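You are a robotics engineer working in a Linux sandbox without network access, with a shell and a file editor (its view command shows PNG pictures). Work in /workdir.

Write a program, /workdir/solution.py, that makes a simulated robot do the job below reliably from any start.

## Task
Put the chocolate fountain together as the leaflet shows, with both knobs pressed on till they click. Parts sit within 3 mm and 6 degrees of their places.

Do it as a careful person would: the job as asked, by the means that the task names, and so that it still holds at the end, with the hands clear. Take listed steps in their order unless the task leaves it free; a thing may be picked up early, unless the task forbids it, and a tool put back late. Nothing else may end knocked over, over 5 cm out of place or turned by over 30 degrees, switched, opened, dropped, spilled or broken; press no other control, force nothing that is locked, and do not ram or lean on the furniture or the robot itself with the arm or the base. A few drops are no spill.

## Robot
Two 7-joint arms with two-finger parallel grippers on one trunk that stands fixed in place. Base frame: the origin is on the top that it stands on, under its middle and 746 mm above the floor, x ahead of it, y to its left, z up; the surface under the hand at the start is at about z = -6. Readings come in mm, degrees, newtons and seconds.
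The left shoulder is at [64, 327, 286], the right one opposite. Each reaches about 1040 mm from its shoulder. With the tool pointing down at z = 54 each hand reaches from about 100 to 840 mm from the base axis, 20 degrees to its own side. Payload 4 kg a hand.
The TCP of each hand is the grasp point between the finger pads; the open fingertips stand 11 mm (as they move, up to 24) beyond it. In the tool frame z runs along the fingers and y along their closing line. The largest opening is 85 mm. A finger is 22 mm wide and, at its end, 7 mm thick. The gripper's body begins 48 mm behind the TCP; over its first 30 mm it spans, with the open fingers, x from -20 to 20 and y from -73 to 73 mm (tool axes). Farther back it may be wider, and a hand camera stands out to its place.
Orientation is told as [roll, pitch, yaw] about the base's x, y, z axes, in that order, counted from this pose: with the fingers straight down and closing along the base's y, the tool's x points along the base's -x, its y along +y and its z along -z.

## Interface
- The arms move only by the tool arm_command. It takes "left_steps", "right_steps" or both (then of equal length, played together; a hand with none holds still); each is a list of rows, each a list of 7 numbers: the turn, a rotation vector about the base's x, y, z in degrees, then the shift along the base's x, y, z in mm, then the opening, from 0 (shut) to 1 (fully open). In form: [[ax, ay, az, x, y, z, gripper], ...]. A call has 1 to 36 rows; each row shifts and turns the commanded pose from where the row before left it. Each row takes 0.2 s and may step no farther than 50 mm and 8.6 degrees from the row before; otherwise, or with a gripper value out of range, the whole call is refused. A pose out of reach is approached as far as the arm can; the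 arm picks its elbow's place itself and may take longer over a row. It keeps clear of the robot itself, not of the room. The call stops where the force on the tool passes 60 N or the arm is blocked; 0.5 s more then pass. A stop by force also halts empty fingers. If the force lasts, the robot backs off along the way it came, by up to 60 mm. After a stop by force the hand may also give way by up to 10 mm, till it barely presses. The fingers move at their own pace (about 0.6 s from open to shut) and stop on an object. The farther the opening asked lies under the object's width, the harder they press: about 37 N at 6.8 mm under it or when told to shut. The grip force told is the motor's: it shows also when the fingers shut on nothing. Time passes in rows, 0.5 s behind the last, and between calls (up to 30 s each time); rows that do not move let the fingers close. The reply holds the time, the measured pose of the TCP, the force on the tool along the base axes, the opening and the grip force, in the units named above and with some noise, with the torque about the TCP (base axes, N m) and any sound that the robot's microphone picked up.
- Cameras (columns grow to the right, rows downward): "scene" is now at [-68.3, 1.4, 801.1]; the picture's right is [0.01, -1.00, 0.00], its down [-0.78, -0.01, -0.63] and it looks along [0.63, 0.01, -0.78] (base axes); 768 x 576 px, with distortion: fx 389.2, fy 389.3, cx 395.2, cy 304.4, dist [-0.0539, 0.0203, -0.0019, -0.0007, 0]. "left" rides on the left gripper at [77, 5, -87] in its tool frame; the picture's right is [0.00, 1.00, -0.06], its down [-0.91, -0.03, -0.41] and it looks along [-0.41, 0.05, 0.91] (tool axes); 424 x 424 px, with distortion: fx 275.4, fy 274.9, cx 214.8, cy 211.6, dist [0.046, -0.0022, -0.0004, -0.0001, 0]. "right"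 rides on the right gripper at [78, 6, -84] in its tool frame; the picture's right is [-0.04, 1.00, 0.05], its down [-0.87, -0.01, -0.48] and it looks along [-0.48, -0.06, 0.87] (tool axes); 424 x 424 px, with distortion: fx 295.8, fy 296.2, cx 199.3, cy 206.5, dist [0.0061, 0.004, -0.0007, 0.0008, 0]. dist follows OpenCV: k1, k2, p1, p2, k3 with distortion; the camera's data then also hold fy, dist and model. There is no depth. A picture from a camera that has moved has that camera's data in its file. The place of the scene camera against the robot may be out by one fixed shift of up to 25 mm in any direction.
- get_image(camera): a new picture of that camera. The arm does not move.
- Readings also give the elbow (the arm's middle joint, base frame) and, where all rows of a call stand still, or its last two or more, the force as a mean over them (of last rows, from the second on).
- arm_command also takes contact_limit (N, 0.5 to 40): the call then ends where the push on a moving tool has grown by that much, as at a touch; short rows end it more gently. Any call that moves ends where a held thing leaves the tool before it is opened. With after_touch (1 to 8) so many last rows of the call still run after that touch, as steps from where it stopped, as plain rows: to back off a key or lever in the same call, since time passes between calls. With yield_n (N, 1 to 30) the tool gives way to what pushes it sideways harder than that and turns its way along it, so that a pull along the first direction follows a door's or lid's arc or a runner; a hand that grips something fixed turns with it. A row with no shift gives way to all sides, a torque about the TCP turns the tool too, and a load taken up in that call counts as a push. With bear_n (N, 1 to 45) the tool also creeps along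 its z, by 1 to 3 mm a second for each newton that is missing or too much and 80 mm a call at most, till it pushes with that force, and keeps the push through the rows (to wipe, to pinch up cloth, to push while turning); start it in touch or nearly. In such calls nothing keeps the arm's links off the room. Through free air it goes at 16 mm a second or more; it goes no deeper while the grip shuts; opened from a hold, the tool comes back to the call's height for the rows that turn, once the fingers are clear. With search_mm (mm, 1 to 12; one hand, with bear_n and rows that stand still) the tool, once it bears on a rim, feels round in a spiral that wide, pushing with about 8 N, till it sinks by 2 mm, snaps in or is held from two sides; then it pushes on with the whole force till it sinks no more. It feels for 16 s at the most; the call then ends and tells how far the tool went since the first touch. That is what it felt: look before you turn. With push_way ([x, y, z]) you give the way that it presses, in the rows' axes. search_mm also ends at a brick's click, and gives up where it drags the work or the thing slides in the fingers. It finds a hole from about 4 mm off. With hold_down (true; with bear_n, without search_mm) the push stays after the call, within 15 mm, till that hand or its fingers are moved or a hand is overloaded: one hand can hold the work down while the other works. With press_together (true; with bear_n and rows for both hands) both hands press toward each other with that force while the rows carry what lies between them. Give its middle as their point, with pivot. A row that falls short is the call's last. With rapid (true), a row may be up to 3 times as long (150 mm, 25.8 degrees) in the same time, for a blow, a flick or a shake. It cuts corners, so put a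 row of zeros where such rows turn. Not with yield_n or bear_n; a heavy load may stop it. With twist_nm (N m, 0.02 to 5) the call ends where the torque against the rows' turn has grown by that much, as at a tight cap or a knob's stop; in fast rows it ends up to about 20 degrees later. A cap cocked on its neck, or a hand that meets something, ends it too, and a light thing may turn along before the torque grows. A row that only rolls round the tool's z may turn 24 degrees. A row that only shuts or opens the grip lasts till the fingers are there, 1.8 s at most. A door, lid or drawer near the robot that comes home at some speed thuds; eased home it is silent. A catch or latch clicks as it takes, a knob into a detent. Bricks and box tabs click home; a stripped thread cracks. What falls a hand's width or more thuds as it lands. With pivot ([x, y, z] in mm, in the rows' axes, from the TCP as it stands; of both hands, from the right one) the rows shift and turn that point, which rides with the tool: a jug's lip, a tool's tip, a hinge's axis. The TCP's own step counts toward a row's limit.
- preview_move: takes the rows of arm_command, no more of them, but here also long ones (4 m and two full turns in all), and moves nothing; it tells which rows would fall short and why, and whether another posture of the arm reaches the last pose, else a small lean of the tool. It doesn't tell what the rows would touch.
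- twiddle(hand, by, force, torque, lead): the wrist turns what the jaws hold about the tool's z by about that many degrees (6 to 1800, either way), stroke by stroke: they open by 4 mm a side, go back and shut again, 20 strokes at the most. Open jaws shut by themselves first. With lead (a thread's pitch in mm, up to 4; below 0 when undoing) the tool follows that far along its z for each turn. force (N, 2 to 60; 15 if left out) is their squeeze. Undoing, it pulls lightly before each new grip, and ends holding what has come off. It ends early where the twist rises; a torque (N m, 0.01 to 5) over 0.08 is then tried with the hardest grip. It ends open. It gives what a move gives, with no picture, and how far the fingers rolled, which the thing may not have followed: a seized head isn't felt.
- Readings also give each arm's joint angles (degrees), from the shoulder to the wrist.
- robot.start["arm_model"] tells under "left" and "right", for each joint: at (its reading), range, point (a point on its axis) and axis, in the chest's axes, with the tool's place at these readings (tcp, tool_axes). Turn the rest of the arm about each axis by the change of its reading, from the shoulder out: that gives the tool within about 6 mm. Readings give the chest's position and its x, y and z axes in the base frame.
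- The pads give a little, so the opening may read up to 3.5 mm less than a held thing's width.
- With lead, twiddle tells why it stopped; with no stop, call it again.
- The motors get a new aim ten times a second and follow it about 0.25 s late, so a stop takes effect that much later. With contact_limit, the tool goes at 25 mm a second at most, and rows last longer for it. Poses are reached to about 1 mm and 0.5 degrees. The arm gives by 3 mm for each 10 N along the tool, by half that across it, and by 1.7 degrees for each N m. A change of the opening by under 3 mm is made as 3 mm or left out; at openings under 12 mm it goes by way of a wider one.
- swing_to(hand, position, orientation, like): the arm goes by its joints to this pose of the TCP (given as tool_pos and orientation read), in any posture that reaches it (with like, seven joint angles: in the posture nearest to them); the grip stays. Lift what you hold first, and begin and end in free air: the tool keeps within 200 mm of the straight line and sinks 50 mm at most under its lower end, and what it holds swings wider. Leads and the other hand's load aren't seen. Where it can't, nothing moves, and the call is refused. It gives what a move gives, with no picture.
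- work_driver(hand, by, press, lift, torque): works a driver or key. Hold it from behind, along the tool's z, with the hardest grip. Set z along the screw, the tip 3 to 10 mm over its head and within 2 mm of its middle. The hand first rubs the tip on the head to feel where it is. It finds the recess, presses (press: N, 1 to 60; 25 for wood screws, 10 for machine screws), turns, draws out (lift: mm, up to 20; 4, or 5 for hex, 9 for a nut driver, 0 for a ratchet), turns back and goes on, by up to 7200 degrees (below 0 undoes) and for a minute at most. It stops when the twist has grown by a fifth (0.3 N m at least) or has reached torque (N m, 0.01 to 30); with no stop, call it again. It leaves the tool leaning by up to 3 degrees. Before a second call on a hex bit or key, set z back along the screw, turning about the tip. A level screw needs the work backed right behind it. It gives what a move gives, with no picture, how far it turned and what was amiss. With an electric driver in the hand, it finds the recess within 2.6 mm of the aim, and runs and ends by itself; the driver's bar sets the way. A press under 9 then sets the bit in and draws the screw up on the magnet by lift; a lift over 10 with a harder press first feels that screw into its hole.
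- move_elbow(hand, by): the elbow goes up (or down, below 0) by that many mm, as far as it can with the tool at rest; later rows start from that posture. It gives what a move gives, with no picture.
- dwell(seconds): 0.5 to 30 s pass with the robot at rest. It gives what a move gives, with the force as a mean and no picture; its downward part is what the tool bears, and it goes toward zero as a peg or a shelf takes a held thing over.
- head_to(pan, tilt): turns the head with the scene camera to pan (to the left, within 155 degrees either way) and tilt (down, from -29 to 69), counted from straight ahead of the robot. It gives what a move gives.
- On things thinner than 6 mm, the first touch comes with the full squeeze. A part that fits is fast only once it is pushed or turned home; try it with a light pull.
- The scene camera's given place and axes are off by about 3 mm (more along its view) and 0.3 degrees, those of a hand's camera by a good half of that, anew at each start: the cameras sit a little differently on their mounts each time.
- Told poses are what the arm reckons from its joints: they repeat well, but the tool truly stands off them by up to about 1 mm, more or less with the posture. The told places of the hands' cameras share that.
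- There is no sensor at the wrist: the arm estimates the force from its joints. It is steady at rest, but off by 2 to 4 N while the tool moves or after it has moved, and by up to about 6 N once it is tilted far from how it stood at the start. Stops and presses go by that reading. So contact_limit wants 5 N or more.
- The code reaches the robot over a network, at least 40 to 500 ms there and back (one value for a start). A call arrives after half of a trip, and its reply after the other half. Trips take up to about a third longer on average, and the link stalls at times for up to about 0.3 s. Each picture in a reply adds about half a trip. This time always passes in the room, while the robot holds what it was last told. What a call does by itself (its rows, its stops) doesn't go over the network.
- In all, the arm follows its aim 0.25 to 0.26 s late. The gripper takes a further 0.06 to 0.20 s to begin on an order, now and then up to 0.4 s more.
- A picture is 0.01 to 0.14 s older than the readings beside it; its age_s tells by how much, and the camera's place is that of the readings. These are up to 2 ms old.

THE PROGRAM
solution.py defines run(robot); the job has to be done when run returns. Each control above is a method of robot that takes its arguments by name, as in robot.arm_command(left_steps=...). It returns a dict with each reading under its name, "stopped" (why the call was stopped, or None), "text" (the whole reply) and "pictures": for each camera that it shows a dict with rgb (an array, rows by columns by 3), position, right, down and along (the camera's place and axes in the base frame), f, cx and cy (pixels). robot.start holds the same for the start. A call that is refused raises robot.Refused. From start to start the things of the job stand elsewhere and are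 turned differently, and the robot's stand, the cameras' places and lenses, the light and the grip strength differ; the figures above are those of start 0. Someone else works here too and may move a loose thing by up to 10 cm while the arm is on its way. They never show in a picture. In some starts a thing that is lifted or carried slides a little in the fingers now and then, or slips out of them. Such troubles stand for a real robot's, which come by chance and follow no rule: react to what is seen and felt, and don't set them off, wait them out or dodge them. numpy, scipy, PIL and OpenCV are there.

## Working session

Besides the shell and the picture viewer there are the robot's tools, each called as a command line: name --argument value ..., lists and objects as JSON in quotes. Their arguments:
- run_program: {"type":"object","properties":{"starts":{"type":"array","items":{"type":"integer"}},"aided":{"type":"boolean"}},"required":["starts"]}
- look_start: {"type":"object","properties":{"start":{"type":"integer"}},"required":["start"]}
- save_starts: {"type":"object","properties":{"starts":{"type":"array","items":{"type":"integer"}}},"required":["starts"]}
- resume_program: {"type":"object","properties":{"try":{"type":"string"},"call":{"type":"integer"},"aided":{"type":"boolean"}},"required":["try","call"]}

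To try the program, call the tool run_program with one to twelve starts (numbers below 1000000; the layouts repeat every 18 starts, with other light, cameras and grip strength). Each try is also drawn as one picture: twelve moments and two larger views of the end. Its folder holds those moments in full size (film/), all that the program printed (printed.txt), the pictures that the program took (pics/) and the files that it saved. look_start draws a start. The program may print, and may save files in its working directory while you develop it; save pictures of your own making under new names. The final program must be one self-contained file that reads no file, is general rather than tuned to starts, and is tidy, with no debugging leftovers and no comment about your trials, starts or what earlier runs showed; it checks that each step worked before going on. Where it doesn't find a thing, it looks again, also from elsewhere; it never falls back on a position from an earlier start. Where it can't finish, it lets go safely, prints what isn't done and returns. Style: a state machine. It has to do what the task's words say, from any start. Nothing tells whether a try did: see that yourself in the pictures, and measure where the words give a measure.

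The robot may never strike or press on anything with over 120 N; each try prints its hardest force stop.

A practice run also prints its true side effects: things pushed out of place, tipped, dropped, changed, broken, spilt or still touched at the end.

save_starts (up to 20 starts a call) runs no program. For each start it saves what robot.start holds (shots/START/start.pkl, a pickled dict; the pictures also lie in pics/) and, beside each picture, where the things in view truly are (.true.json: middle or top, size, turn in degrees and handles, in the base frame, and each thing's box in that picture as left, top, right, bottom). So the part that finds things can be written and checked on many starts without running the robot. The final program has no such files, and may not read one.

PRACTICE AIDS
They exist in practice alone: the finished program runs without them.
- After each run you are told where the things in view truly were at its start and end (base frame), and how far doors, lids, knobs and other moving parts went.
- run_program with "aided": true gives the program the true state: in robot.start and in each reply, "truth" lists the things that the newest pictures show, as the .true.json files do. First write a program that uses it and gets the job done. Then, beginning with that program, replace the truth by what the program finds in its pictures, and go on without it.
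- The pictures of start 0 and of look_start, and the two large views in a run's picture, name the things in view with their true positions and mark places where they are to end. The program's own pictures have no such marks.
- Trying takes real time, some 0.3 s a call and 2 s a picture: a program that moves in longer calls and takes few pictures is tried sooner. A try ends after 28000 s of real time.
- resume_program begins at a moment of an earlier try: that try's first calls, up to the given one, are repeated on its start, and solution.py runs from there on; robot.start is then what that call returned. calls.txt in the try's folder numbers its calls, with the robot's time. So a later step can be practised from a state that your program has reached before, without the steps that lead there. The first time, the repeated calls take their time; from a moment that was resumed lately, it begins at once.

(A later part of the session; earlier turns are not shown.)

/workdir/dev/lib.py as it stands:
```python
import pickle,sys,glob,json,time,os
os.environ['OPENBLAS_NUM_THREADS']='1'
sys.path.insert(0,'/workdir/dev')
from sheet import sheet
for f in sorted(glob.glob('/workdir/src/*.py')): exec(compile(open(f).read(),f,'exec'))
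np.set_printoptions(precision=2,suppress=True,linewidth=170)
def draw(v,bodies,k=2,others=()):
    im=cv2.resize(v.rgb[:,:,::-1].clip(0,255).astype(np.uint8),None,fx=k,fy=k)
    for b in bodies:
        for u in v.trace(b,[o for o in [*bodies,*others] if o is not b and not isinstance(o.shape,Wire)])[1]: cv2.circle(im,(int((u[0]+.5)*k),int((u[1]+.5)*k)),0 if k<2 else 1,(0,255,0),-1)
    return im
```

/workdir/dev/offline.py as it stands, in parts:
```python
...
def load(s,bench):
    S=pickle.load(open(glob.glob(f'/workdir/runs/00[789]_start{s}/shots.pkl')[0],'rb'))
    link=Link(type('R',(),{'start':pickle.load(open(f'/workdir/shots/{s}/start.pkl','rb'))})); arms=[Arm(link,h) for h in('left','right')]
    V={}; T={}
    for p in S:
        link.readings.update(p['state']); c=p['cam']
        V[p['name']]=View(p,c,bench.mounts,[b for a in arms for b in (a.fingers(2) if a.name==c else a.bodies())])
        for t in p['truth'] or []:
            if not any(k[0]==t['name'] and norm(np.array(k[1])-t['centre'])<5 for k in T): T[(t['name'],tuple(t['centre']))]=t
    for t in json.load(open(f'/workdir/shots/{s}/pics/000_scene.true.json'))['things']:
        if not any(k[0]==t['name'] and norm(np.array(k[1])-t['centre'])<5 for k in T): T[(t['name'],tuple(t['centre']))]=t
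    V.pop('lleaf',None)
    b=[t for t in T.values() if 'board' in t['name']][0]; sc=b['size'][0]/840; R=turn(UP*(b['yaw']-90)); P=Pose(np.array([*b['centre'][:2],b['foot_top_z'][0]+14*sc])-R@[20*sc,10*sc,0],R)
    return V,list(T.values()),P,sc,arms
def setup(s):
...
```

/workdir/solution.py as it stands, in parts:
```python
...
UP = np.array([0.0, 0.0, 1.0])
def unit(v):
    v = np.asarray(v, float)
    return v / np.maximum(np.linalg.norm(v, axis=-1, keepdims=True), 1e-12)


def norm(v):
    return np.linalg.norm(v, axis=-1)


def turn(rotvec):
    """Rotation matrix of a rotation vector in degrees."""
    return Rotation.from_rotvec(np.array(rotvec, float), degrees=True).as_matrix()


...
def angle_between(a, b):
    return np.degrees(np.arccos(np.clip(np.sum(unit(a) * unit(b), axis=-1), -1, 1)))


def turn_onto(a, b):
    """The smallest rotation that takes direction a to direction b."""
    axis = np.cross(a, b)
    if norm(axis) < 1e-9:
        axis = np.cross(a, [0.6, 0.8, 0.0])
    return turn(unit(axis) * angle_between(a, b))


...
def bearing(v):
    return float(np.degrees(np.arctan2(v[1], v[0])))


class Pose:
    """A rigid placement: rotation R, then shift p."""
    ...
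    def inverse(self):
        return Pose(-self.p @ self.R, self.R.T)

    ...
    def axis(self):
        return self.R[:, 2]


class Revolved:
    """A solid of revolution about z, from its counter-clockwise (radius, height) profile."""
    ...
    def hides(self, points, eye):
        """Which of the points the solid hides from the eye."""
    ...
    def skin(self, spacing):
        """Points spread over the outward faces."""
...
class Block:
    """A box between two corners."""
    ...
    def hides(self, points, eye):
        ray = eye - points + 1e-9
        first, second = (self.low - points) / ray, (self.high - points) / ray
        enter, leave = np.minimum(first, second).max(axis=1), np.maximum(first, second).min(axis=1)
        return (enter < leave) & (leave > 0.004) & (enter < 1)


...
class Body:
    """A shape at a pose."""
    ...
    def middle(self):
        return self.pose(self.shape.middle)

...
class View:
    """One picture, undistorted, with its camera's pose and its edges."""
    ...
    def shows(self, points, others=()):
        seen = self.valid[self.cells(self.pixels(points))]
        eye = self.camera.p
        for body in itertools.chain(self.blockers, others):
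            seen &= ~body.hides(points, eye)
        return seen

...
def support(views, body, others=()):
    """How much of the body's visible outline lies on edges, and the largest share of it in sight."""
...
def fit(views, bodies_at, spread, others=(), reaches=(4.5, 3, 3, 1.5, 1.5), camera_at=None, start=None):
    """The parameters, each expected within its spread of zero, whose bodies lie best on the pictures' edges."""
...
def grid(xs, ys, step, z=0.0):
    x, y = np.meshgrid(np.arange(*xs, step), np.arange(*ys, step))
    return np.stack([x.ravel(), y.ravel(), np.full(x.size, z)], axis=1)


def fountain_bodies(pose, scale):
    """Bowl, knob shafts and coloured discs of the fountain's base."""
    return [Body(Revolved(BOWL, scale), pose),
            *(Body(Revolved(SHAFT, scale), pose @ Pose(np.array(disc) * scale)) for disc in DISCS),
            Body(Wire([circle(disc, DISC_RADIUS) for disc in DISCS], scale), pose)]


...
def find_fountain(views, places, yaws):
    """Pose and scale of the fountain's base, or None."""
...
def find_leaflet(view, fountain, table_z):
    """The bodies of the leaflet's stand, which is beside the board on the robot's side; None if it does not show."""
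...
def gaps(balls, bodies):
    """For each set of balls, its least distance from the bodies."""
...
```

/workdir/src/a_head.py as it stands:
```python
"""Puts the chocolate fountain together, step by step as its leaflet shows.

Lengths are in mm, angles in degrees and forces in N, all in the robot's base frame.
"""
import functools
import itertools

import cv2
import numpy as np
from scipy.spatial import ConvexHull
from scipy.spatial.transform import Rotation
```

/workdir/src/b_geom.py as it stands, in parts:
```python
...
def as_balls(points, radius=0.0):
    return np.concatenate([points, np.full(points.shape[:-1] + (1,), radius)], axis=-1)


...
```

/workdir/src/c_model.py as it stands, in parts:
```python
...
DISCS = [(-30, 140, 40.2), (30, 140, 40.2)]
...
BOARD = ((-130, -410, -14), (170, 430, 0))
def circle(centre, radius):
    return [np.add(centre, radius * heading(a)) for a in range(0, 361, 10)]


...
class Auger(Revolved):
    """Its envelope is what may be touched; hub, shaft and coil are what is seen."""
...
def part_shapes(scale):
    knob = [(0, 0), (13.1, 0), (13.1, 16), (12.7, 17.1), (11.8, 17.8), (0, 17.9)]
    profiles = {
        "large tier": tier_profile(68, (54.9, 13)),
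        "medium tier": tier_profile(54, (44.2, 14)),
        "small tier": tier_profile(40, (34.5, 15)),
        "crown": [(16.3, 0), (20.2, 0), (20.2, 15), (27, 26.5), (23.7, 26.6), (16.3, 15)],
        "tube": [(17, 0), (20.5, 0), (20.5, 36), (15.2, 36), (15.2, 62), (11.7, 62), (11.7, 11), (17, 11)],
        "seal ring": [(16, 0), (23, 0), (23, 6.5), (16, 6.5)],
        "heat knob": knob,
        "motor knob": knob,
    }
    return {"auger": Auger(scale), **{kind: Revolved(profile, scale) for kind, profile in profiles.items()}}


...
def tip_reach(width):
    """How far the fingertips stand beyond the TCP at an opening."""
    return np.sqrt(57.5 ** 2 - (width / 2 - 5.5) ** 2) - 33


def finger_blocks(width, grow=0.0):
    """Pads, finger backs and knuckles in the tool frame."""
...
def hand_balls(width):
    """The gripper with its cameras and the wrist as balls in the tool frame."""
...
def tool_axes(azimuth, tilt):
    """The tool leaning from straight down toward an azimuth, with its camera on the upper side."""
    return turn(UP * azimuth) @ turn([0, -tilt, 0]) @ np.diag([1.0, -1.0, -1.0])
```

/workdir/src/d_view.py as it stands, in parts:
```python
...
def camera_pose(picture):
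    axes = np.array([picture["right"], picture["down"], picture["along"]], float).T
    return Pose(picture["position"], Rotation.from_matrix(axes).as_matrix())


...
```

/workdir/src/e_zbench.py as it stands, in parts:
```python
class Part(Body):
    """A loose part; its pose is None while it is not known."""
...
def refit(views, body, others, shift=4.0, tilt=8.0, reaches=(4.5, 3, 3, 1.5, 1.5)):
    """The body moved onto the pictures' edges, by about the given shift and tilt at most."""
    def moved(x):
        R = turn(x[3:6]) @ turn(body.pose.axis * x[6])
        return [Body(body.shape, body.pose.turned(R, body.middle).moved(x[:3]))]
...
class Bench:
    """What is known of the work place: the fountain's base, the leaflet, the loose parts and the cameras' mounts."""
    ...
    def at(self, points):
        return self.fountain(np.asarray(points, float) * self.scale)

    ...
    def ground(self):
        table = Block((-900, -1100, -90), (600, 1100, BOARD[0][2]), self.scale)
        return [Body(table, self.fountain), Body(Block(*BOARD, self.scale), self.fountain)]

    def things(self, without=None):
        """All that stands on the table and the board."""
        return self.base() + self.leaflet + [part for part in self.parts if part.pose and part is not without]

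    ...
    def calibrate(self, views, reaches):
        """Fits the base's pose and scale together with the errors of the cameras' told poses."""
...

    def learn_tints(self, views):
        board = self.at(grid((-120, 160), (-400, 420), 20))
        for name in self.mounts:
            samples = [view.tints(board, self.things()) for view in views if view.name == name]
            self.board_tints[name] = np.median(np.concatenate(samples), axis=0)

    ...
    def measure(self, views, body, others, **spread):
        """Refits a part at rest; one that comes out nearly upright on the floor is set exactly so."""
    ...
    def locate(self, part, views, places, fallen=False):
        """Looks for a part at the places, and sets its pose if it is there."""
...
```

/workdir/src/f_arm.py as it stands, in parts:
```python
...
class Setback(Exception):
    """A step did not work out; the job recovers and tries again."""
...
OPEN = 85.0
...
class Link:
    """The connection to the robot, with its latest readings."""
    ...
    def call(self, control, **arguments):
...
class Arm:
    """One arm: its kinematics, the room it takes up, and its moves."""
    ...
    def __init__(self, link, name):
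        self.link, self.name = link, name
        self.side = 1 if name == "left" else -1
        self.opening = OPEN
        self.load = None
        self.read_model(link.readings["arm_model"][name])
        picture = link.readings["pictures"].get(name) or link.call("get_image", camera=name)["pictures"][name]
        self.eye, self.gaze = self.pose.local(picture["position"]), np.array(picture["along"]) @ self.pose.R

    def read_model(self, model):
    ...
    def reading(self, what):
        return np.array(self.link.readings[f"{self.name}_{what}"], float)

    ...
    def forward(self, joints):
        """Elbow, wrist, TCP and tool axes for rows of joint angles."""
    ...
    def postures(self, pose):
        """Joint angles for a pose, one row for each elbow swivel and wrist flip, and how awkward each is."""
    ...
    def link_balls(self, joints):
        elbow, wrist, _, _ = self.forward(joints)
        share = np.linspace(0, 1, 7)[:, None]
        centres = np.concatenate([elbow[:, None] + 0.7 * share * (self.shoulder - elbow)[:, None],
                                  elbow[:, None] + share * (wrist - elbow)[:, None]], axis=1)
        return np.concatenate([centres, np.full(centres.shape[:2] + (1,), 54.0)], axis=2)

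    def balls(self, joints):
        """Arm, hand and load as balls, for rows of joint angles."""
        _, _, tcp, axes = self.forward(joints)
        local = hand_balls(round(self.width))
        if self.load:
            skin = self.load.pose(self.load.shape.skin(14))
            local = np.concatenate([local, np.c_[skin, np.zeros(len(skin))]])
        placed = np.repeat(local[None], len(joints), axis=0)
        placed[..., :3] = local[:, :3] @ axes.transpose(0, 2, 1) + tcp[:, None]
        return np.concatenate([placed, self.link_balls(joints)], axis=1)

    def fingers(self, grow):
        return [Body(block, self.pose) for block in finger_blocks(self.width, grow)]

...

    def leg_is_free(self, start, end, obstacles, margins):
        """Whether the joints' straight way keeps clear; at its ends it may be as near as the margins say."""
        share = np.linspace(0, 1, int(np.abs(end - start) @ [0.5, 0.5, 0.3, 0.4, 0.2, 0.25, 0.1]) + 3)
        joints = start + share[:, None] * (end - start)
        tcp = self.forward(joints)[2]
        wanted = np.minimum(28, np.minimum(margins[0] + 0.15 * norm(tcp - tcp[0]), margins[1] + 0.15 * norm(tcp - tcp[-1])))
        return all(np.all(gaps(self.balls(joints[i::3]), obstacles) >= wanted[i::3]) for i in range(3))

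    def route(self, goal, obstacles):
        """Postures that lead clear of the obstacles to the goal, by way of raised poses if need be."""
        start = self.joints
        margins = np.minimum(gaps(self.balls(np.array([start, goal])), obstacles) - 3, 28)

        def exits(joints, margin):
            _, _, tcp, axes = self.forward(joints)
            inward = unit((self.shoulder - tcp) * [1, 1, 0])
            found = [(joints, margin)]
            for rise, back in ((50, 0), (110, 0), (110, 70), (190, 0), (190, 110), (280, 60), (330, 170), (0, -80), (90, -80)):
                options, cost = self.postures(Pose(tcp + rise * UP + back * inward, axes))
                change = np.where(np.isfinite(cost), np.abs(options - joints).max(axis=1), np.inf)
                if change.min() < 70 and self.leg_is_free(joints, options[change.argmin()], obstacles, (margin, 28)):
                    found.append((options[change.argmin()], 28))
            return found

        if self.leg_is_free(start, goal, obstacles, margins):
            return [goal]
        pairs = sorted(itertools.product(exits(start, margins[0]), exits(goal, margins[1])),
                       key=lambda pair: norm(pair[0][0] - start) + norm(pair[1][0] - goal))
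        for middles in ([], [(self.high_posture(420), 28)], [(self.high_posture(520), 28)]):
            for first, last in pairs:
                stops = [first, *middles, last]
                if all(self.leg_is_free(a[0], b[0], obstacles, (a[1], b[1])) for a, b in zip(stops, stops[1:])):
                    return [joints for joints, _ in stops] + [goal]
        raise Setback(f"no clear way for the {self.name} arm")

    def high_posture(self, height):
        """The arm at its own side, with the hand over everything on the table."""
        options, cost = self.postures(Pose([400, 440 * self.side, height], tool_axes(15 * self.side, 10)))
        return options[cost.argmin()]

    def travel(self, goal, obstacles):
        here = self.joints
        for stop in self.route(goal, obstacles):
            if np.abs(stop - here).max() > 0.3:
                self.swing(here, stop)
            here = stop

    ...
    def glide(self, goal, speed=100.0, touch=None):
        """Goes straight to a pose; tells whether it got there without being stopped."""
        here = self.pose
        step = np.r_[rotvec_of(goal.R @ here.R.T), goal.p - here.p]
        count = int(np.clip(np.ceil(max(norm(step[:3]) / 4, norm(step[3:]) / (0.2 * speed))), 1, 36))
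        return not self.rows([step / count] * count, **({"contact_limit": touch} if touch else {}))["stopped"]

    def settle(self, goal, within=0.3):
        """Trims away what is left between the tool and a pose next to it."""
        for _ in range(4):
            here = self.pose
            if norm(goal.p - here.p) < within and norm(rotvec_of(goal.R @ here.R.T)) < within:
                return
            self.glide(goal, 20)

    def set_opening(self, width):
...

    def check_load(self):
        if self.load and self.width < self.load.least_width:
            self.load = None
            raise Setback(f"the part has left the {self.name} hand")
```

```bash
cd /workdir; python3 - <<'E'
p='src/a_head.py'; s=open(p).read()
s=s.replace("import functools\n","import collections\nimport functools\n"); open(p,'w').write(s)
p='src/f_arm.py'; s=open(p).read()
s=s.replace('''        self.eye, self.gaze = self.pose.local(picture["position"]), np.array(picture["along"]) @ self.pose.R
''','''        self.camera = self.pose.inverse() @ camera_pose(picture)
        self.rest = self.high_posture(390)
''')
s=s.replace('''        self.load = None
        self.read_model''','''        self.load, self.least_width = None, 0.0
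        self.read_model''').replace("self.load.least_width","self.least_width")
s=s.replace('''        return np.concatenate([centres, np.full(centres.shape[:2] + (1,), 54.0)], axis=2)''','''        return as_balls(centres, 54.0)''')
s=s.replace('''            skin = self.load.pose(self.load.shape.skin(14))
            local = np.concatenate([local, np.c_[skin, np.zeros(len(skin))]])
''','''            local = np.concatenate([local, as_balls(self.load.pose(self.load.shape.skin(14)))])
''')
a=s.index('    def fingers('); b=s.index('    def leg_is_free(')
s=s[:a]+'''    def hand_bodies(self, pose):
        return [Body(block, pose) for block in [Block((-22, -75, -95), (22, 75, -44)), *finger_blocks(self.width, 1.5)]]

    def bodies(self, joints):
        """The arm in a posture, as something in the way of the other arm or of a camera."""
        elbow, wrist, tcp, axes = self.forward(joints)
        pose = Pose(tcp, axes)
        ends = [self.shoulder * [1, 1, 0], self.shoulder, elbow, wrist, pose([0, 0, -120])]
        rods = [Body(Revolved([(0, -40), (54, -40), (54, norm(b - a) + 40), (0, norm(b - a) + 40)]),
                     Pose(a, turn_onto(UP, b - a))) for a, b in zip(ends, ends[1:])]
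        return [*rods, Body(Block((30, -48, -165), (105, 48, -75)), pose), *self.hand_bodies(pose)]

'''+s[b:]
open(p,'w').write(s)
E
cat > src/g_plan.py <<'E'
# ------------------------------------------------------------------ planning

# seat: where the part's foot ends, in the fountain's frame; rims: the heights of its foot at which it
# starts to slide over something; top: the highest point under it.
Step = collections.namedtuple("Step", "kind seat rims top")
STEPS = [
    Step("seal ring", (0, 0, 59.8), (75,), 91),
    Step("auger", (0, 0, 75), (91,), 91),
    Step("tube", (0, 0, 66.3), (220, 82), 233),
    Step("large tier", (0, 0, 80.3), (106.3,), 233),
    Step("tube", (0, 0, 118.3), (220, 128.3), 233),
    Step("medium tier", (0, 0, 132.3), (158.3,), 233),
    Step("tube", (0, 0, 170.3), (220, 180.3), 233),
    Step("small tier", (0, 0, 184.3), (210.3,), 233),
    Step("crown", (0, 0, 222.3), (232.3,), 233),
    Step("heat knob", DISCS[0], (50.5,), 51),
    Step("motor knob", DISCS[1], (50.5,), 51),
]

# low: how far down the part the pads come; width: the part's width there; tilts: of the tool against its axis.
Grip = collections.namedtuple("Grip", "low width tilts")
GRIPS = {
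    "seal ring": Grip(1.2, 46, (0, 10, 20, 30)),
    "auger": Grip(122, 20.6, (0, 15, 30, 45)),
    "tube": Grip(38.5, 30.4, (15, 30, 45, 52, 60, 70, 80, 90, 98, 106, 114)),
    "large tier": Grip(25, 46, (30, 45, 52, 60, 70, 80)),
    "medium tier": Grip(25, 46, (15, 30, 45, 52, 60, 70, 80)),
    "small tier": Grip(25, 46, (0, 15, 30, 45, 60)),
    "crown": Grip(14, 54, (0, 15, 30, 45)),
    "heat knob": Grip(7, 26.2, (0, 10, 20, 30, 45)),
    "motor knob": Grip(7, 26.2, (0, 10, 20, 30, 45)),
}
STANDOFF = 70.0
HOVER = 14.0
SLACK = 18.0
MAST = Body(Block((-160, -70, 0), (40, 70, 880)), Pose())

# grip: the tool in the frame of a part that it holds; pick, place: Passages.
Plan = collections.namedtuple("Plan", "cost arm part grip pick place")
# A short straight move of the tool: the part's pose at its end, and the posture in which it begins.
Passage = collections.namedtuple("Passage", "cost pose joints")
NO_PASSAGE = Passage(np.inf, None, None)


def grip_pose(kind, tilt, scale):
    """The tool in a part's frame when it holds the part at a tilt."""
    low, width, _ = GRIPS[kind]
    axes, sine = tool_axes(0, tilt), np.sin(np.radians(tilt))
    tips = np.array([12 * np.sqrt(sine), 0, low * scale + 11 * sine])
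    return Pose(tips - tip_reach(width * scale) * axes[:, 2], axes)


def best_passage(arm, pose, grip, width, before, after, obstacles, ground):
    """The best turn about the part's axis for the tool to come to a part at this pose and to leave again."""
    options = []
    for azimuth in range(0, 360, 10):
        turned = pose @ Pose(R=turn(UP * azimuth))
        tool = turned @ grip
        path = [tool.moved(way(tool) * share) for way, share in ((before, 1), (before, 0.5), (before, 0), (after, 1))]
        joints, costs = map(np.array, zip(*map(arm.postures, path)))
        costs = costs.max(axis=0) + np.abs(np.diff(joints, axis=0)).max(axis=(0, 2)) / 40
        options.append((costs.min(), turned, joints, costs))
    best = NO_PASSAGE
    for least, turned, joints, costs in sorted(options, key=lambda option: option[0]):
        if least >= min(best.cost, 7):
            break
        tool = turned @ grip
        shifts = [way(tool) * share for way in (before, after) for share in (0.15, 0.35, 0.6, 1)]
        balls = np.concatenate([np.c_[tool(local[:, :3]) + shift, local[:, 3]] for local, shift in
                                [(hand_balls(round(width)), 0), *((hand_balls(round(width + SLACK)), s) for s in [0, *shifts])]])
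        room = min(gaps(balls, obstacles), gaps(balls[balls[:, 3] > 6], ground))
        if room > 2.5 and gaps(balls, ground) > 0:
            for row in np.argsort(costs):
                cost = costs[row] + 4 * max(0.0, 1 - room / 16) ** 2
                if cost < best.cost and gaps(arm.link_balls(joints[:, row]), obstacles + ground).min() > 12:
                    best = Passage(cost, turned, joints[0, row])
    return best


def backward(tool):
    return -STANDOFF * tool.axis


def plan_move(arm, bench, part, seat, rise, obstacles):
    """The best way for an arm to take a part and to lower it onto a seat from some way above; None if there is none."""
    width, best = GRIPS[part.kind].width * bench.scale, None
    obstacles = obstacles + bench.things(part)
    for tilt in GRIPS[part.kind].tilts:
        grip = grip_pose(part.kind, tilt, bench.scale)
        pick = best_passage(arm, part.pose, grip, width, backward, lambda _: 45 * UP, obstacles, bench.ground())
        if pick.cost + tilt / 30 < (best.cost if best else np.inf):
            place = best_passage(arm, seat, grip, width, lambda _: rise * UP, backward, obstacles, bench.ground())
            cost = pick.cost + place.cost + tilt / 30
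            if cost < (best.cost if best else np.inf):
                best = Plan(cost, arm, part, grip, pick, place)
    return best


def vantages(arm, points, views, distances, hiders, rng):
    """Postures from which the arm's camera shows much of what the views have not shown well, best first."""
    earlier = [(view.shows(points, hiders), unit(view.camera.p - points)) for view in views]
    need = np.prod([np.where(seen, 0.4, 1) for seen, _ in earlier] + [np.ones(len(points))], axis=0)
    options = []
    for target in rng.choice(points, 500, p=need / need.sum()):
        axes = tool_axes(bearing(target - arm.shoulder) + rng.uniform(-110, 110), rng.uniform(-15, 65))
        tool = Pose(target - axes @ (arm.camera.p + rng.uniform(*distances) * arm.camera.axis), axes)
        joints, costs = arm.postures(tool)
        if costs.min() < 2.5:
            camera = tool @ arm.camera
            x, y, z = camera.local(points).T
            seen = (np.abs(x) < 0.6 * z) & (y > -0.6 * z) & (y < np.where(np.abs(x) < 0.25 * z, 0.5, 0.1) * z)
            for body in hiders:
                seen[seen] = ~body.hides(points[seen], camera.p)
            worth = need * seen * (distances[0] / norm(camera.p - points))
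            for before, way in earlier:
                worth = worth * np.where(before & (angle_between(way, camera.p - points) < 30), 0.3, 1)
            posture = joints[costs.argmin()]
            options.append((worth.sum() / (1 + np.abs(posture - arm.joints).max() / 600), posture))
    return [posture for worth, posture in sorted(options, key=lambda option: -option[0]) if worth > 0]


E
cat > src/h_job.py <<'E'
# ------------------------------------------------------------------- the job

class Job:
    """The state machine: each state is a method that returns the next one."""

    def __init__(self, robot):
        self.link = Link(robot)
        self.arms = [Arm(self.link, name) for name in ("left", "right")]
        self.bench = Bench()
        self.rng = np.random.default_rng(0)
        self.unknown = [Body(Block((200, -900, -50), (1200, 900, 290)), Pose())]
        self.todo = list(STEPS)
        self.plan = self.seat = None
        self.views = []

    def run(self):
        state = self.overview
        while state:
            state = state()

    # --- helpers

    @property
    def step(self):
        return self.todo[0]

    def other(self, arm):
        return self.arms[arm is self.arms[0]]

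    def obstacles(self, arm):
        other = self.other(arm)
        known = self.bench.things() + self.bench.ground() if self.bench.fountain else []
        return [MAST, *other.bodies(other.joints), *self.unknown, *known]

    def park(self, arm):
        if np.abs(arm.joints - arm.rest).max() > 8:
            arm.travel(arm.rest, self.obstacles(arm))

    def picture(self, name):
        picture = self.link.call("get_image", camera=name)["pictures"][name]
        blockers = [body for arm in self.arms
                    for body in (arm.hand_bodies(arm.pose) if arm.name == name else arm.bodies(arm.joints))]
        return View(picture, name, self.bench.mounts, blockers)

    def look_at(self, arm, points, views, distances):
        """A list with one new view of the points by the arm's camera; empty if the arm can get none."""
        obstacles = self.obstacles(arm)
        free = (posture for posture in vantages(arm, points, views, distances, self.bench.things(), self.rng)
                if gaps(arm.balls(posture[None]), obstacles)[0] > 18)
        for posture in itertools.islice(free, 4):
            stops = arm.route(posture, obstacles)
            if stops:
                arm.follow(stops)
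                return [self.picture(arm.name)]
        return []

    # --- states

    def overview(self):
        """Clears the head camera's view, and finds the fountain's base and the leaflet roughly."""
        bench = self.bench
        for arm in self.arms:
            if arm.pose.p[2] < 365:
                arm.glide(arm.pose.moved(UP * (370 - arm.pose.p[2])))
        for arm in self.arms:
            self.park(arm)
        for pan, tilt in ((0, 52), (-15, 48), (15, 48), (0, 40)):
            self.link.call("head_to", pan=pan, tilt=tilt)
            view = self.picture("scene")
            found = find_fountain([view], grid((300, 850), (-350, 350), 5, 8), range(-90, 90, 3))
            leaflet = found and find_leaflet(view, found[0], found[0].p[2] - 14)
            if leaflet:
                (bench.fountain, bench.scale), bench.leaflet, self.views = found, leaflet, [view]
                self.unknown = [Body(Block((-220, -500, -50), (270, 520, 170)), bench.fountain)]
                return self.survey
        raise Setback("the fountain's base and its leaflet are not in sight")

    def survey(self):
        """Looks at the base and the board with both hands, measures them, and finds the parts."""
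        bench, (scene,) = self.bench, self.views
        base = bench.at([*circle((0, 0, 90), 95)[::3], *DISCS, (0, 0, 92)]) + UP
        board = bench.at(grid((-200, 250), (-440, 470), 40, 15))
        close, wide = [], []
        for arm in self.arms:
            own = []
            for distances in ((300, 340), (230, 280), (230, 280)):
                own += self.look_at(arm, base, own, distances)
            close += own
            half = board[arm.side * bench.fountain.local(board)[:, 1] > -40]
            for _ in range(4):
                wide += self.look_at(arm, half, close + wide, (310, 420))
            self.park(arm)
        rough, yaw = bench.fountain, round(bearing(bench.fountain.R[:, 0]))
        places = np.concatenate([grid((-40, 40), (-40, 40), 3, z) + rough.p * [1, 1, 0] for z in (-8, 0, 8, 16, 24)])
        found = find_fountain(close[::2], places, range(yaw - 8, yaw + 9))
        if not found:
            raise Setback("the hands' cameras do not show the fountain's base")
        bench.fountain, bench.scale = found
        bench.mounts["scene"] = Pose((bench.fountain.p - rough.p) @ scene.told.R)
        self.views = [scene, *close, *wide]
        bench.calibrate(self.views, (9, 6, 4.5, 3, 2.25, 1.5))
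        bench.leaflet = find_leaflet(scene, bench.fountain, bench.at(BOARD[0])[2]) or bench.leaflet
        bench.learn_tints(self.views)
        bench.parts = [Part(kind, shape) for kind, shape in part_shapes(bench.scale).items()
                       for step in STEPS if step.kind == kind]
        places = bench.at(grid((-240, 280), (-500, 520), 3.5))
        for fallen, part in itertools.product((False, True), bench.parts):
            if not part.pose:
                bench.locate(part, self.views, places, fallen)
        bench.calibrate(self.views, (2.25, 1.5, 1.5))
        self.unknown = []
        return self.choose

    def choose(self):
        if not self.todo:
            return self.finish
        bench, step = self.bench, self.step
        seat = Pose(bench.at(step.seat))
        rise = (step.top - step.seat[2]) * bench.scale + HOVER
        plans = [plan_move(arm, bench, part, seat, rise, [MAST, *self.other(arm).bodies(self.other(arm).rest)])
                 for arm in self.arms for part in bench.parts if part.kind == step.kind and part.pose and not part.seated]
        self.plan = min(filter(None, plans), key=lambda plan: plan.cost, default=None)
        if not self.plan:
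            raise Setback(f"no way to take the {step.kind}")
        return self.reach

    def reach(self):
        bench, (_, arm, part, grip, pick, _) = self.bench, self.plan
        self.park(self.other(arm))
        if arm.opening < OPEN:
            arm.set_opening(OPEN)
        arm.travel(pick.joints, self.obstacles(arm))
        view = self.picture(arm.name)
        others = bench.things(part)
        body = bench.measure([view], part, others, shift=2, tilt=3)
        mark = bench.mark(part.kind, body, [view], others)
        log("reach", mark, body.middle - part.middle, angle_between(body.pose.axis, part.pose.axis))
        if mark < 0.3:
            bench.locate(part, [view, self.picture("scene")], part.middle + grid((-130, 130), (-130, 130), 3))
            return self.choose
        part.pose = body.pose
        return self.grasp

    def grasp(self):
        bench, (_, arm, part, grip, pick, _) = self.bench, self.plan
        width = GRIPS[part.kind].width * bench.scale
        tool = Pose(part.pose.p, turn_onto(pick.pose.axis, part.pose.axis) @ pick.pose.R) @ grip
        arm.set_opening(width + SLACK)
        arm.glide(tool.moved(-30 * tool.axis), 60)
        arm.settle(tool.moved(-30 * tool.axis))
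        if not arm.glide(tool, 20, touch=7):
            raise Setback(f"the hand met something on its way to the {part.kind}")
        arm.settle(tool)
        self.picture(arm.name)
        arm.set_opening(width - 2.5 if part.kind == "seal ring" else width - 9)
        log("grasp", width, arm.width, arm.reading("finger_force"))
        self.picture(arm.name)
        arm.load, arm.least_width = Body(part.shape, arm.pose.inverse() @ part.pose), width - 6
        part.pose = None
        arm.glide(tool.moved(45 * UP), 50)
        return self.carry

    def carry(self):
        _, arm, part, grip, _, place = self.plan
        arm.travel(place.joints, self.obstacles(arm))
        return self.align

    def align(self):
        bench, (_, arm, part, grip, _, place) = self.bench, self.plan
        view = self.picture(arm.name)
        held = Body(part.shape, arm.pose @ arm.load.pose)
        bench.register(view, [held])
        shift, view.shift = view.shift, np.zeros(3)
        seen = refit([view], held, bench.things(), 1.5, 1.5)
        log("align", shift, (seen.middle - held.middle), angle_between(seen.pose.axis, held.pose.axis),
            support([view], held, bench.things()), support([view], seen, bench.things()))
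        arm.load.pose = arm.pose.inverse() @ seen.pose
        self.seat = Pose(place.pose.p - shift, turn_onto(seen.pose.axis, UP) @ seen.pose.R) @ arm.load.pose.inverse()
        return self.lower

    def lower(self):
        arm, step = self.plan.arm, self.step
        stages = []
        for rim in step.rims:
            height = (rim - step.seat[2]) * self.bench.scale
            stages += [(height + 4, 25), (height - 4, 5)]
        for height, speed in stages + [(2.5, 12), (-4, 4)]:
            pose = self.seat.moved(UP * height)
            free = arm.glide(pose, speed, touch=6)
            log("lower", round(height, 1), free, arm.pose.p - self.seat.p, arm.reading("contact_force"))
            if not free:
                break
            if speed == 25:
                arm.settle(pose)
        self.picture(arm.name)
        return self.release

    def release(self):
        bench, (_, arm, part, grip, _, place) = self.bench, self.plan
        part.pose, arm.load = arm.pose @ arm.load.pose, None
        arm.set_opening(GRIPS[part.kind].width * bench.scale + SLACK)
        arm.glide(arm.pose.moved(backward(arm.pose)), 50)
        arm.set_opening(OPEN)
        view = self.picture(arm.name)
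        bench.register(view, [part])
        seen = refit([view], part, bench.things(part), 2, 3)
        log("release", part.kind, part.pose.p - place.pose.p, seen.pose.p - place.pose.p, angle_between(seen.pose.axis, UP),
            support([view], seen, bench.things(part)))
        part.pose, part.seated = seen.pose, True
        self.todo.pop(0)
        return self.choose

    def finish(self):
        for arm in self.arms:
            self.park(arm)


def run(robot):
    Job(robot).run()
E
python3 - <<'E'
p='/workdir/src/f_arm.py'; s=open(p).read()
s=s.replace('''        raise Setback(f"no clear way for the {self.name} arm")

''','''        return []

''')
s=s.replace('''        here = self.joints
        for stop in self.route(goal, obstacles):
''','''        stops = self.route(goal, obstacles)
        if not stops:
            raise Setback(f"no clear way for the {self.name} arm")
        self.follow(stops)

    def follow(self, stops):
        here = self.joints
        for stop in stops:
''')
open(p,'w').write(s)
p='/workdir/src/e_zbench.py'; s=open(p).read()
s=s.replace('''    def learn_tints(''','''    def register(self, view, hiders):
        """Shifts a view's camera so that the fountain, as built so far, lies on the picture's edges."""
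        fixed = [*fountain_bodies(self.fountain, self.scale), self.base()[-1], *(part for part in self.parts if part.seated)]
        camera = view.camera
        view.shift = view.shift + fit([view], lambda _: fixed, (0.5, 0.5, 0.3), hiders, (3, 2.25, 1.5),
                                      lambda _, x: camera.moved(x))

    def learn_tints(''')
open(p,'w').write(s)
p='/workdir/src/c_model.py'; s=open(p).read()
s=s.replace('''        "crown": [(16.3, 0), (20.2, 0), (20.2, 15), (27, 26.5), (23.7, 26.6), (16.3, 15)],
''','').replace('''        "seal ring": [(16, 0)''','''        "crown": [(16.3, 0), (20.2, 0), (20.2, 15), (27, 26.5), (23.7, 26.6), (16.3, 15)],
        "seal ring": [(16, 0)''')
s=s.replace('''{"auger": Auger(scale), **{kind: Revolved(profile, scale) for kind, profile in profiles.items()}}''','''{**{kind: Revolved(profile, scale) for kind, profile in profiles.items()}, "auger": Auger(scale)}''')
open(p,'w').write(s)
E
cat > dev/debug.py <<'E'


import pickle,traceback,time
np.set_printoptions(precision=2,suppress=True,linewidth=170,legacy='1.25')
_L=[]; _REC=[]
def log(*a):
    _L.append('[%d] '%len(_REC)+' '.join('%.2f'%x if isinstance(x,float) else str(np.round(x,2)) if isinstance(x,tuple) else str(x) for x in a))
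class _Rec:
    def __init__(s,r): s.r=r; s.Refused=r.Refused; s.start=r.start
    def __getattr__(s,k):
        def f(**a):
            try: rep=getattr(s.r,k)(**a)
            except s.Refused as e: _REC.append((k,a,str(e))); log('REFUSED',k,str(e)); raise
            _REC.append((k,a,rep))
            ex={q:v for q,v in rep.items() if 'sound' in q or 'reach' in q}
            if ex or rep.get('stopped'): log('   *',k,rep.get('stopped'),ex)
            return rep
        return f
def _wrap(name):
    f=getattr(Job,name)
    def g(self):
        t=time.process_time()
        try: r=f(self)
        except Setback as e: log('SETBACK in',name,str(e)); raise
        if name=='choose' and self.plan and self.todo:
            p=self.plan; log('== plan',p.part.kind,p.arm.name,'tilt',round(angle_between(p.grip.axis,-UP)),'az',round(bearing((p.pick.pose@p.grip).R[:,1]))+90,round(bearing((p.place.pose@p.grip).R[:,1]))+90,'cost',float(p.pick.cost),float(p.place.cost),'cpu',time.process_time()-t,'clock',self.link.readings['clock'])
        if name=='survey': log('survey',self.bench.fountain.p,float(self.bench.scale*100),len(self.views),'cpu',time.process_time()-t,[(p.kind[:3],p.pose and p.middle.round()) for p in self.bench.parts])
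        return r
    g.__name__=name
    setattr(Job,name,g)
_seen=False
for _n in list(vars(Job)):
    _seen|=_n=='overview'
    if _seen and callable(vars(Job)[_n]): _wrap(_n)
def run(robot):
    try: Job(_Rec(robot)).run()
    except Exception: log(traceback.format_exc()); print(_L[-1][-400:])
    open('log.txt','w').write('\n'.join(_L)+'\n')
    for k,a,r in _REC:
        for p in (r.get('pictures') or {}).values() if isinstance(r,dict) else (): p['rgb']=cv2.imencode('.png',np.asarray(p['rgb']))[1]
    pickle.dump((robot.start,_REC),open('rec.pkl','wb'))
E
cat src/*.py dev/debug.py > solution.py; python3 -c "import solution"
cat > /tmp/t4.py <<'E'
exec(open('/workdir/dev/offline.py').read())
for s in map(int,sys.argv[1:]):
    bench,V,T,arms=setup(s); sh=part_shapes(bench.scale); t0=time.time(); out=[]
    for kind,pose in pickle.load(open(f'/tmp/parts{s}.pkl','rb')):
        p=Part(kind,sh[kind]); p.pose=pose; bench.parts.append(p)
        if not pose and kind=='auger': p.pose=Pose(np.array([t for t in T if t['name']=='auger'][0]['centre'])-sh[kind].middle)
    for step in STEPS:
        seat=Pose(bench.at(step.seat)); rise=(step.top-step.seat[2])*bench.scale+HOVER
        c=[p for p in bench.parts if p.kind==step.kind and p.pose and not p.seated]
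        P=[plan_move(a,bench,p,seat,rise,[MAST,*o.bodies(o.rest)]) for a,o in (arms,arms[::-1]) for p in c]
        p=min(filter(None,P),key=lambda p:p.cost,default=None)
        out.append(step.kind[:3]+(' %s%d %.1f/%.1f'%(p.arm.name[0],round(angle_between(p.grip.axis,-UP)),p.pick.cost,p.place.cost) if p else ' NONE'))
        part=p.part if p else c[0]; part.pose=seat; part.seated=True
    print(s,'%.0fs'%(time.time()-t0),' | '.join(out),flush=True)
E
(python3 /tmp/t4.py 0 1 2 3 4 5 6 7 8 > /tmp/o1 2>&1 &  python3 /tmp/t4.py 9 10 11 12 13 14 15 16 17 > /tmp/o2 2>&1; wait); cat /tmp/o1 /tmp/o2
```

```text
Traceback (most recent call last):
  File "/tmp/t4.py", line 3, in <module>
    bench,V,T,arms=setup(s); sh=part_shapes(bench.scale); t0=time.time(); out=[]
                   ~~~~~^^^
  File "<string>", line 17, in setup
  File "<string>", line 8, in load
TypeError: Arm.bodies() missing 1 required positional argument: 'joints'
Traceback (most recent call last):
  File "/tmp/t4.py", line 3, in <module>
    bench,V,T,arms=setup(s); sh=part_shapes(bench.scale); t0=time.time(); out=[]
                   ~~~~~^^^
  File "<string>", line 17, in setup
  File "<string>", line 8, in load
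TypeError: Arm.bodies() missing 1 required positional argument: 'joints'
```

```bash
cd /workdir; sed -i 's/a.fingers(2) if a.name==c else a.bodies()/a.hand_bodies(a.pose) if a.name==c else a.bodies(a.joints)/' dev/offline.py; (timeout 560 python3 /tmp/t4.py 0 1 2 3 4 5 6 7 8 > /tmp/o1 2>&1 &  timeout 560 python3 /tmp/t4.py 12 14 16 17 15 9 10 11 13  > /tmp/o2 2>&1; wait); cat /tmp/o1 /tmp/o2
```

```text
0 17s sea NONE | aug r0 0.2/0.3 | tub r30 0.1/2.4 | lar r30 0.3/2.4 | tub r30 0.1/2.3 | med r30 0.3/1.8 | tub l90 0.1/2.6 | sma r0 0.1/2.0 | cro r0 0.2/0.4 | hea r0 0.1/1.5 | mot l0 0.2/1.5
1 15s sea NONE | aug r0 0.2/0.3 | tub r30 0.1/2.5 | lar l30 0.1/2.3 | tub r60 0.3/2.5 | med r30 0.3/1.9 | tub r98 0.1/3.0 | sma r0 0.1/2.0 | cro r0 0.2/0.4 | hea l0 0.1/1.5 | mot l0 0.2/1.5
2 19s sea l30 0.3/3.2 | aug r0 0.2/0.3 | tub r30 0.1/2.4 | lar r30 0.3/2.5 | tub r30 0.1/2.4 | med r30 0.3/1.8 | tub l15 0.1/2.2 | sma r15 0.1/1.8 | cro r0 0.2/0.4 | hea l0 0.2/1.5 | mot l0 0.1/1.5
3 17s sea NONE | aug r0 0.2/0.3 | tub r30 0.2/2.5 | lar l30 0.2/2.3 | tub r30 0.3/2.4 | med r30 0.2/1.9 | tub l90 0.1/2.7 | sma r0 0.1/2.1 | cro l15 0.1/0.3 | hea l0 0.2/1.6 | mot l0 0.2/1.5
4 18s sea l30 0.2/3.2 | aug r15 0.2/0.2 | tub r30 0.1/2.5 | lar l30 0.2/2.5 | tub r30 0.1/2.2 | med l30 0.2/1.7 | tub r15 0.1/2.2 | sma r15 0.1/1.8 | cro r15 0.2/0.3 | hea l0 0.1/1.5 | mot l0 0.1/1.4
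5 17s sea NONE | aug l0 0.2/0.3 | tub r30 0.2/2.5 | lar l30 0.1/2.1 | tub l15 0.1/2.3 | med r30 0.3/1.8 | tub r70 0.2/2.6 | sma r15 0.1/1.8 | cro r30 0.1/0.3 | hea l0 0.1/1.6 | mot l0 0.2/1.6
6 20s sea NONE | aug r0 0.2/0.3 | tub r30 0.1/2.5 | lar r30 0.2/2.1 | tub r15 0.1/2.4 | med r30 0.3/1.9 | tub r15 0.1/2.3 | sma r0 0.1/2.1 | cro r0 0.2/0.5 | hea l0 0.2/1.6 | mot l10 0.2/1.5
7 19s sea NONE | aug l0 0.2/0.3 | tub r30 0.2/2.4 | lar r30 0.3/2.4 | tub r30 0.2/2.3 | med r30 0.3/1.9 | tub l15 0.2/2.2 | sma r0 0.1/2.1 | cro r0 0.2/0.6 | hea l0 0.1/1.5 | mot l0 0.2/1.5
8 20s sea NONE | aug l0 0.2/0.3 | tub r30 0.1/2.5 | lar r30 0.2/2.3 | tub r30 0.1/2.3 | med r30 0.3/1.8 | tub r15 0.1/2.3 | sma r0 0.1/2.2 | cro l15 0.1/0.4 | hea l0 0.1/1.6 | mot l0 0.2/1.5
12 14s sea NONE | aug r15 0.2/0.2 | tub r30 0.2/2.4 | lar r30 0.2/2.2 | tub l15 0.2/2.8 | med r30 0.3/1.9 | tub l106 0.1/2.9 | sma r0 0.1/2.2 | cro r0 0.2/0.9 | hea l0 0.1/1.6 | mot l10 0.1/1.4
14 17s sea NONE | aug l0 0.2/0.3 | tub l30 0.2/2.5 | lar l30 0.3/2.3 | tub l30 0.3/2.4 | med l30 0.1/1.8 | tub l15 0.1/2.3 | sma r0 0.2/2.1 | cro r0 0.3/0.4 | hea l20 0.1/1.4 | mot r0 0.1/1.5
16 14s sea NONE | aug r0 0.2/0.3 | tub l30 0.2/2.4 | lar l30 0.1/2.0 | tub l15 0.2/2.5 | med r30 0.3/1.9 | tub l106 0.4/3.0 | sma r15 0.1/1.9 | cro r0 0.1/0.6 | hea r10 0.1/1.4 | mot l0 0.2/1.6
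17 16s sea NONE | aug r0 0.2/0.3 | tub l30 0.2/2.3 | lar l30 0.2/2.1 | tub l15 0.2/2.7 | med r30 0.3/2.0 | tub l106 0.1/2.9 | sma r0 0.1/2.1 | cro r0 0.1/0.4 | hea r0 0.1/1.6 | mot l0 0.1/1.6
15 15s sea l30 0.3/3.2 | aug r15 0.2/0.2 | tub r30 0.1/2.4 | lar l30 0.1/2.5 | tub r30 0.2/2.3 | med r30 0.3/1.8 | tub l106 0.1/3.0 | sma r0 0.1/2.0 | cro l15 0.1/0.3 | hea l0 0.2/1.5 | mot r0 0.1/1.5
9 17s sea NONE | aug l0 0.2/0.3 | tub r30 0.2/2.4 | lar l30 0.3/2.4 | tub l30 0.3/2.3 | med r30 0.3/1.9 | tub l15 0.2/2.2 | sma r0 0.1/2.1 | cro l0 0.1/0.6 | hea l0 0.1/1.5 | mot l0 0.1/1.5
10 20s sea NONE | aug r0 0.2/0.3 | tub r30 0.1/2.5 | lar l30 0.1/2.3 | tub l30 0.3/2.3 | med r30 0.3/1.9 | tub l15 0.2/2.2 | sma r0 0.1/2.1 | cro r0 0.2/0.4 | hea l0 0.1/1.5 | mot l0 0.1/1.5
11 19s sea NONE | aug r0 0.2/0.3 | tub r30 0.1/2.4 | lar l30 0.1/2.2 | tub l30 0.3/2.2 | med r30 0.3/1.8 | tub l15 0.1/2.2 | sma r15 0.2/1.8 | cro r0 0.2/0.6 | hea l0 0.2/1.5 | mot r0 0.1/1.5
13 19s sea NONE | aug r0 0.2/0.3 | tub r30 0.1/2.5 | lar l30 0.1/2.2 | tub l15 0.2/2.5 | med r30 0.3/1.8 | tub l15 0.2/2.3 | sma r0 0.1/2.1 | cro r0 0.2/0.9 | hea l0 0.2/1.6 | mot l0 0.1/1.6
```

```bash
cd /workdir; python3 - <<'E'
p='src/g_plan.py'; s=open(p).read()
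a=s.index('def best_passage('); b=s.index('def vantages(')
s=s[:a]+'''def crowding(balls, loose, fixed):
    """A cost for how near the hand's balls come to things; only the fingers may come close to what is fixed."""
    fingers, body = balls[balls[:, 3] < 12], balls[balls[:, 3] >= 12]
    finger_room, body_room = gaps(fingers, loose), gaps(body, loose + fixed)
    if finger_room < 2.5 or body_room < 9 or gaps(fingers, fixed) < 0:
        return np.inf
    return 4 * max(0.0, 1 - finger_room / 16) ** 2 + 4 * max(0.0, 1 - body_room / 28) ** 2


def best_passage(arm, pose, grip, width, before, after, loose, fixed):
    """The best turn about the part's axis for the tool to come to a part at this pose and to leave again."""
    options = []
    for azimuth in range(0, 360, 10):
        turned = pose @ Pose(R=turn(UP * azimuth))
        tool = turned @ grip
        path = [tool.moved(way(tool) * share) for way, share in ((before, 1), (before, 0.5), (before, 0), (after, 1))]
        joints, costs = map(np.array, zip(*map(arm.postures, path)))
        costs = costs.max(axis=0) + np.abs(np.diff(joints, axis=0)).max(axis=(0, 2)) / 40 + 3 * tool.R[2, 1] ** 2
        options.append((costs.min(), turned, joints, costs))
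    best = NO_PASSAGE
    for least, turned, joints, costs in sorted(options, key=lambda option: option[0]):
        if least >= min(best.cost, 7):
            break
        tool = turned @ grip
        stations = [(width, tool), (width + SLACK, tool)]
        stations += [(width + SLACK, tool.moved(way(tool) * share)) for way in (before, after) for share in (0.15, 0.35, 0.6, 1)]
        crowded = crowding(np.concatenate([hand_at(*station) for station in stations]), loose, fixed)
        for row in np.argsort(costs):
            if costs[row] + crowded < best.cost and gaps(arm.link_balls(joints[:, row]), loose + fixed).min() > 12:
                best = Passage(costs[row] + crowded, turned, joints[0, row])
    return best


def hand_at(width, tool):
    balls = hand_balls(round(width))
    return np.c_[tool(balls[:, :3]), balls[:, 3]]


def backward(tool):
    return -STANDOFF * tool.axis


def plan_move(arm, bench, part, seat, rise, obstacles):
    """The best way for an arm to take a part and to lower it onto a seat from some way above; None if there is none."""
    width, best = GRIPS[part.kind].width * bench.scale, None
    others = [other for other in bench.parts if other.pose and other is not part]
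    loose = obstacles + bench.leaflet + [other for other in others if not other.seated]
    fixed = bench.ground() + bench.base() + [other for other in others if other.seated]
    for tilt in GRIPS[part.kind].tilts:
        grip = grip_pose(part.kind, tilt, bench.scale)
        pick = best_passage(arm, part.pose, grip, width, backward, lambda _: 45 * UP, loose, fixed)
        cost = pick.cost + tilt / 30 + max(0.0, -arm.side * part.middle[1]) / 300
        if cost < (best.cost if best else np.inf):
            place = best_passage(arm, seat, grip, width, lambda _: rise * UP, backward, loose, fixed)
            if cost + place.cost < (best.cost if best else np.inf):
                best = Plan(cost + place.cost, arm, part, grip, pick, place)
    return best


'''+s[b:]
open(p,'w').write(s)
E
cat src/*.py dev/debug.py > solution.py; (timeout 560 python3 /tmp/t4.py 0 1 2 5 > /tmp/o1 2>&1 &  timeout 560 python3 /tmp/t4.py 12 14 16 11  > /tmp/o2 2>&1; wait); cat /tmp/o1 /tmp/o2
```

```text
0 12s sea l10 0.5/0.2 | aug l0 0.2/0.3 | tub l60 0.4/0.5 | lar r60 0.7/0.5 | tub l45 0.3/0.6 | med r45 0.3/0.7 | tub l90 0.1/0.7 | sma r0 0.1/0.3 | cro r0 0.2/0.3 | hea r0 0.5/0.2 | mot l0 0.2/0.3
1 10s sea l0 0.1/0.2 | aug r0 0.2/0.3 | tub l60 0.2/0.5 | lar r60 0.8/0.5 | tub r60 0.4/0.5 | med r45 0.3/0.7 | tub r98 0.1/0.9 | sma r0 0.1/0.3 | cro r0 0.2/0.3 | hea l0 0.1/0.2 | mot l0 0.2/0.2
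2 12s sea l0 0.1/0.2 | aug l0 0.2/0.3 | tub l60 0.4/0.6 | lar r60 0.7/0.6 | tub l45 0.3/0.6 | med r45 0.3/0.7 | tub l15 0.2/0.2 | sma r15 0.1/0.3 | cro r0 0.2/0.3 | hea l0 0.2/0.3 | mot l0 0.1/0.2
5 12s sea l0 0.1/0.2 | aug l0 0.2/0.3 | tub l52 0.2/0.8 | lar r52 0.6/0.9 | tub l45 0.3/0.5 | med r45 0.3/0.6 | tub r70 1.1/0.5 | sma r15 0.2/0.2 | cro r30 0.1/0.2 | hea l0 0.1/0.2 | mot l0 0.2/0.2
12 10s sea l0 0.2/0.2 | aug l15 0.2/0.2 | tub l60 0.4/0.5 | lar r60 0.4/0.5 | tub l45 0.3/0.5 | med r45 0.3/0.6 | tub l106 0.1/1.2 | sma r0 0.1/0.3 | cro r0 0.2/0.7 | hea l0 0.1/0.2 | mot l10 0.1/0.2
14 12s sea r30 0.3/0.4 | aug l0 0.2/0.3 | tub r60 0.4/0.5 | lar r60 0.8/0.5 | tub l45 0.3/0.6 | med r45 0.6/0.7 | tub l15 0.1/0.2 | sma r0 0.2/0.3 | cro r0 0.3/0.3 | hea l20 0.1/0.3 | mot l0 0.1/0.2
16 10s sea l0 0.1/0.4 | aug r0 0.2/0.3 | tub l60 0.4/0.5 | lar r52 0.3/0.9 | tub l45 0.3/0.5 | med r45 0.3/0.6 | tub l106 0.5/1.1 | sma r15 0.1/0.2 | cro r0 0.1/0.5 | hea r10 0.8/0.2 | mot l0 0.2/0.2
11 12s sea r0 0.3/0.2 | aug r0 0.2/0.3 | tub l60 0.4/0.5 | lar r52 0.3/1.1 | tub l45 0.3/0.6 | med r45 0.3/0.6 | tub l15 0.1/0.2 | sma r15 0.2/0.3 | cro r0 0.2/0.4 | hea l0 0.2/0.2 | mot r0 0.1/0.2
```

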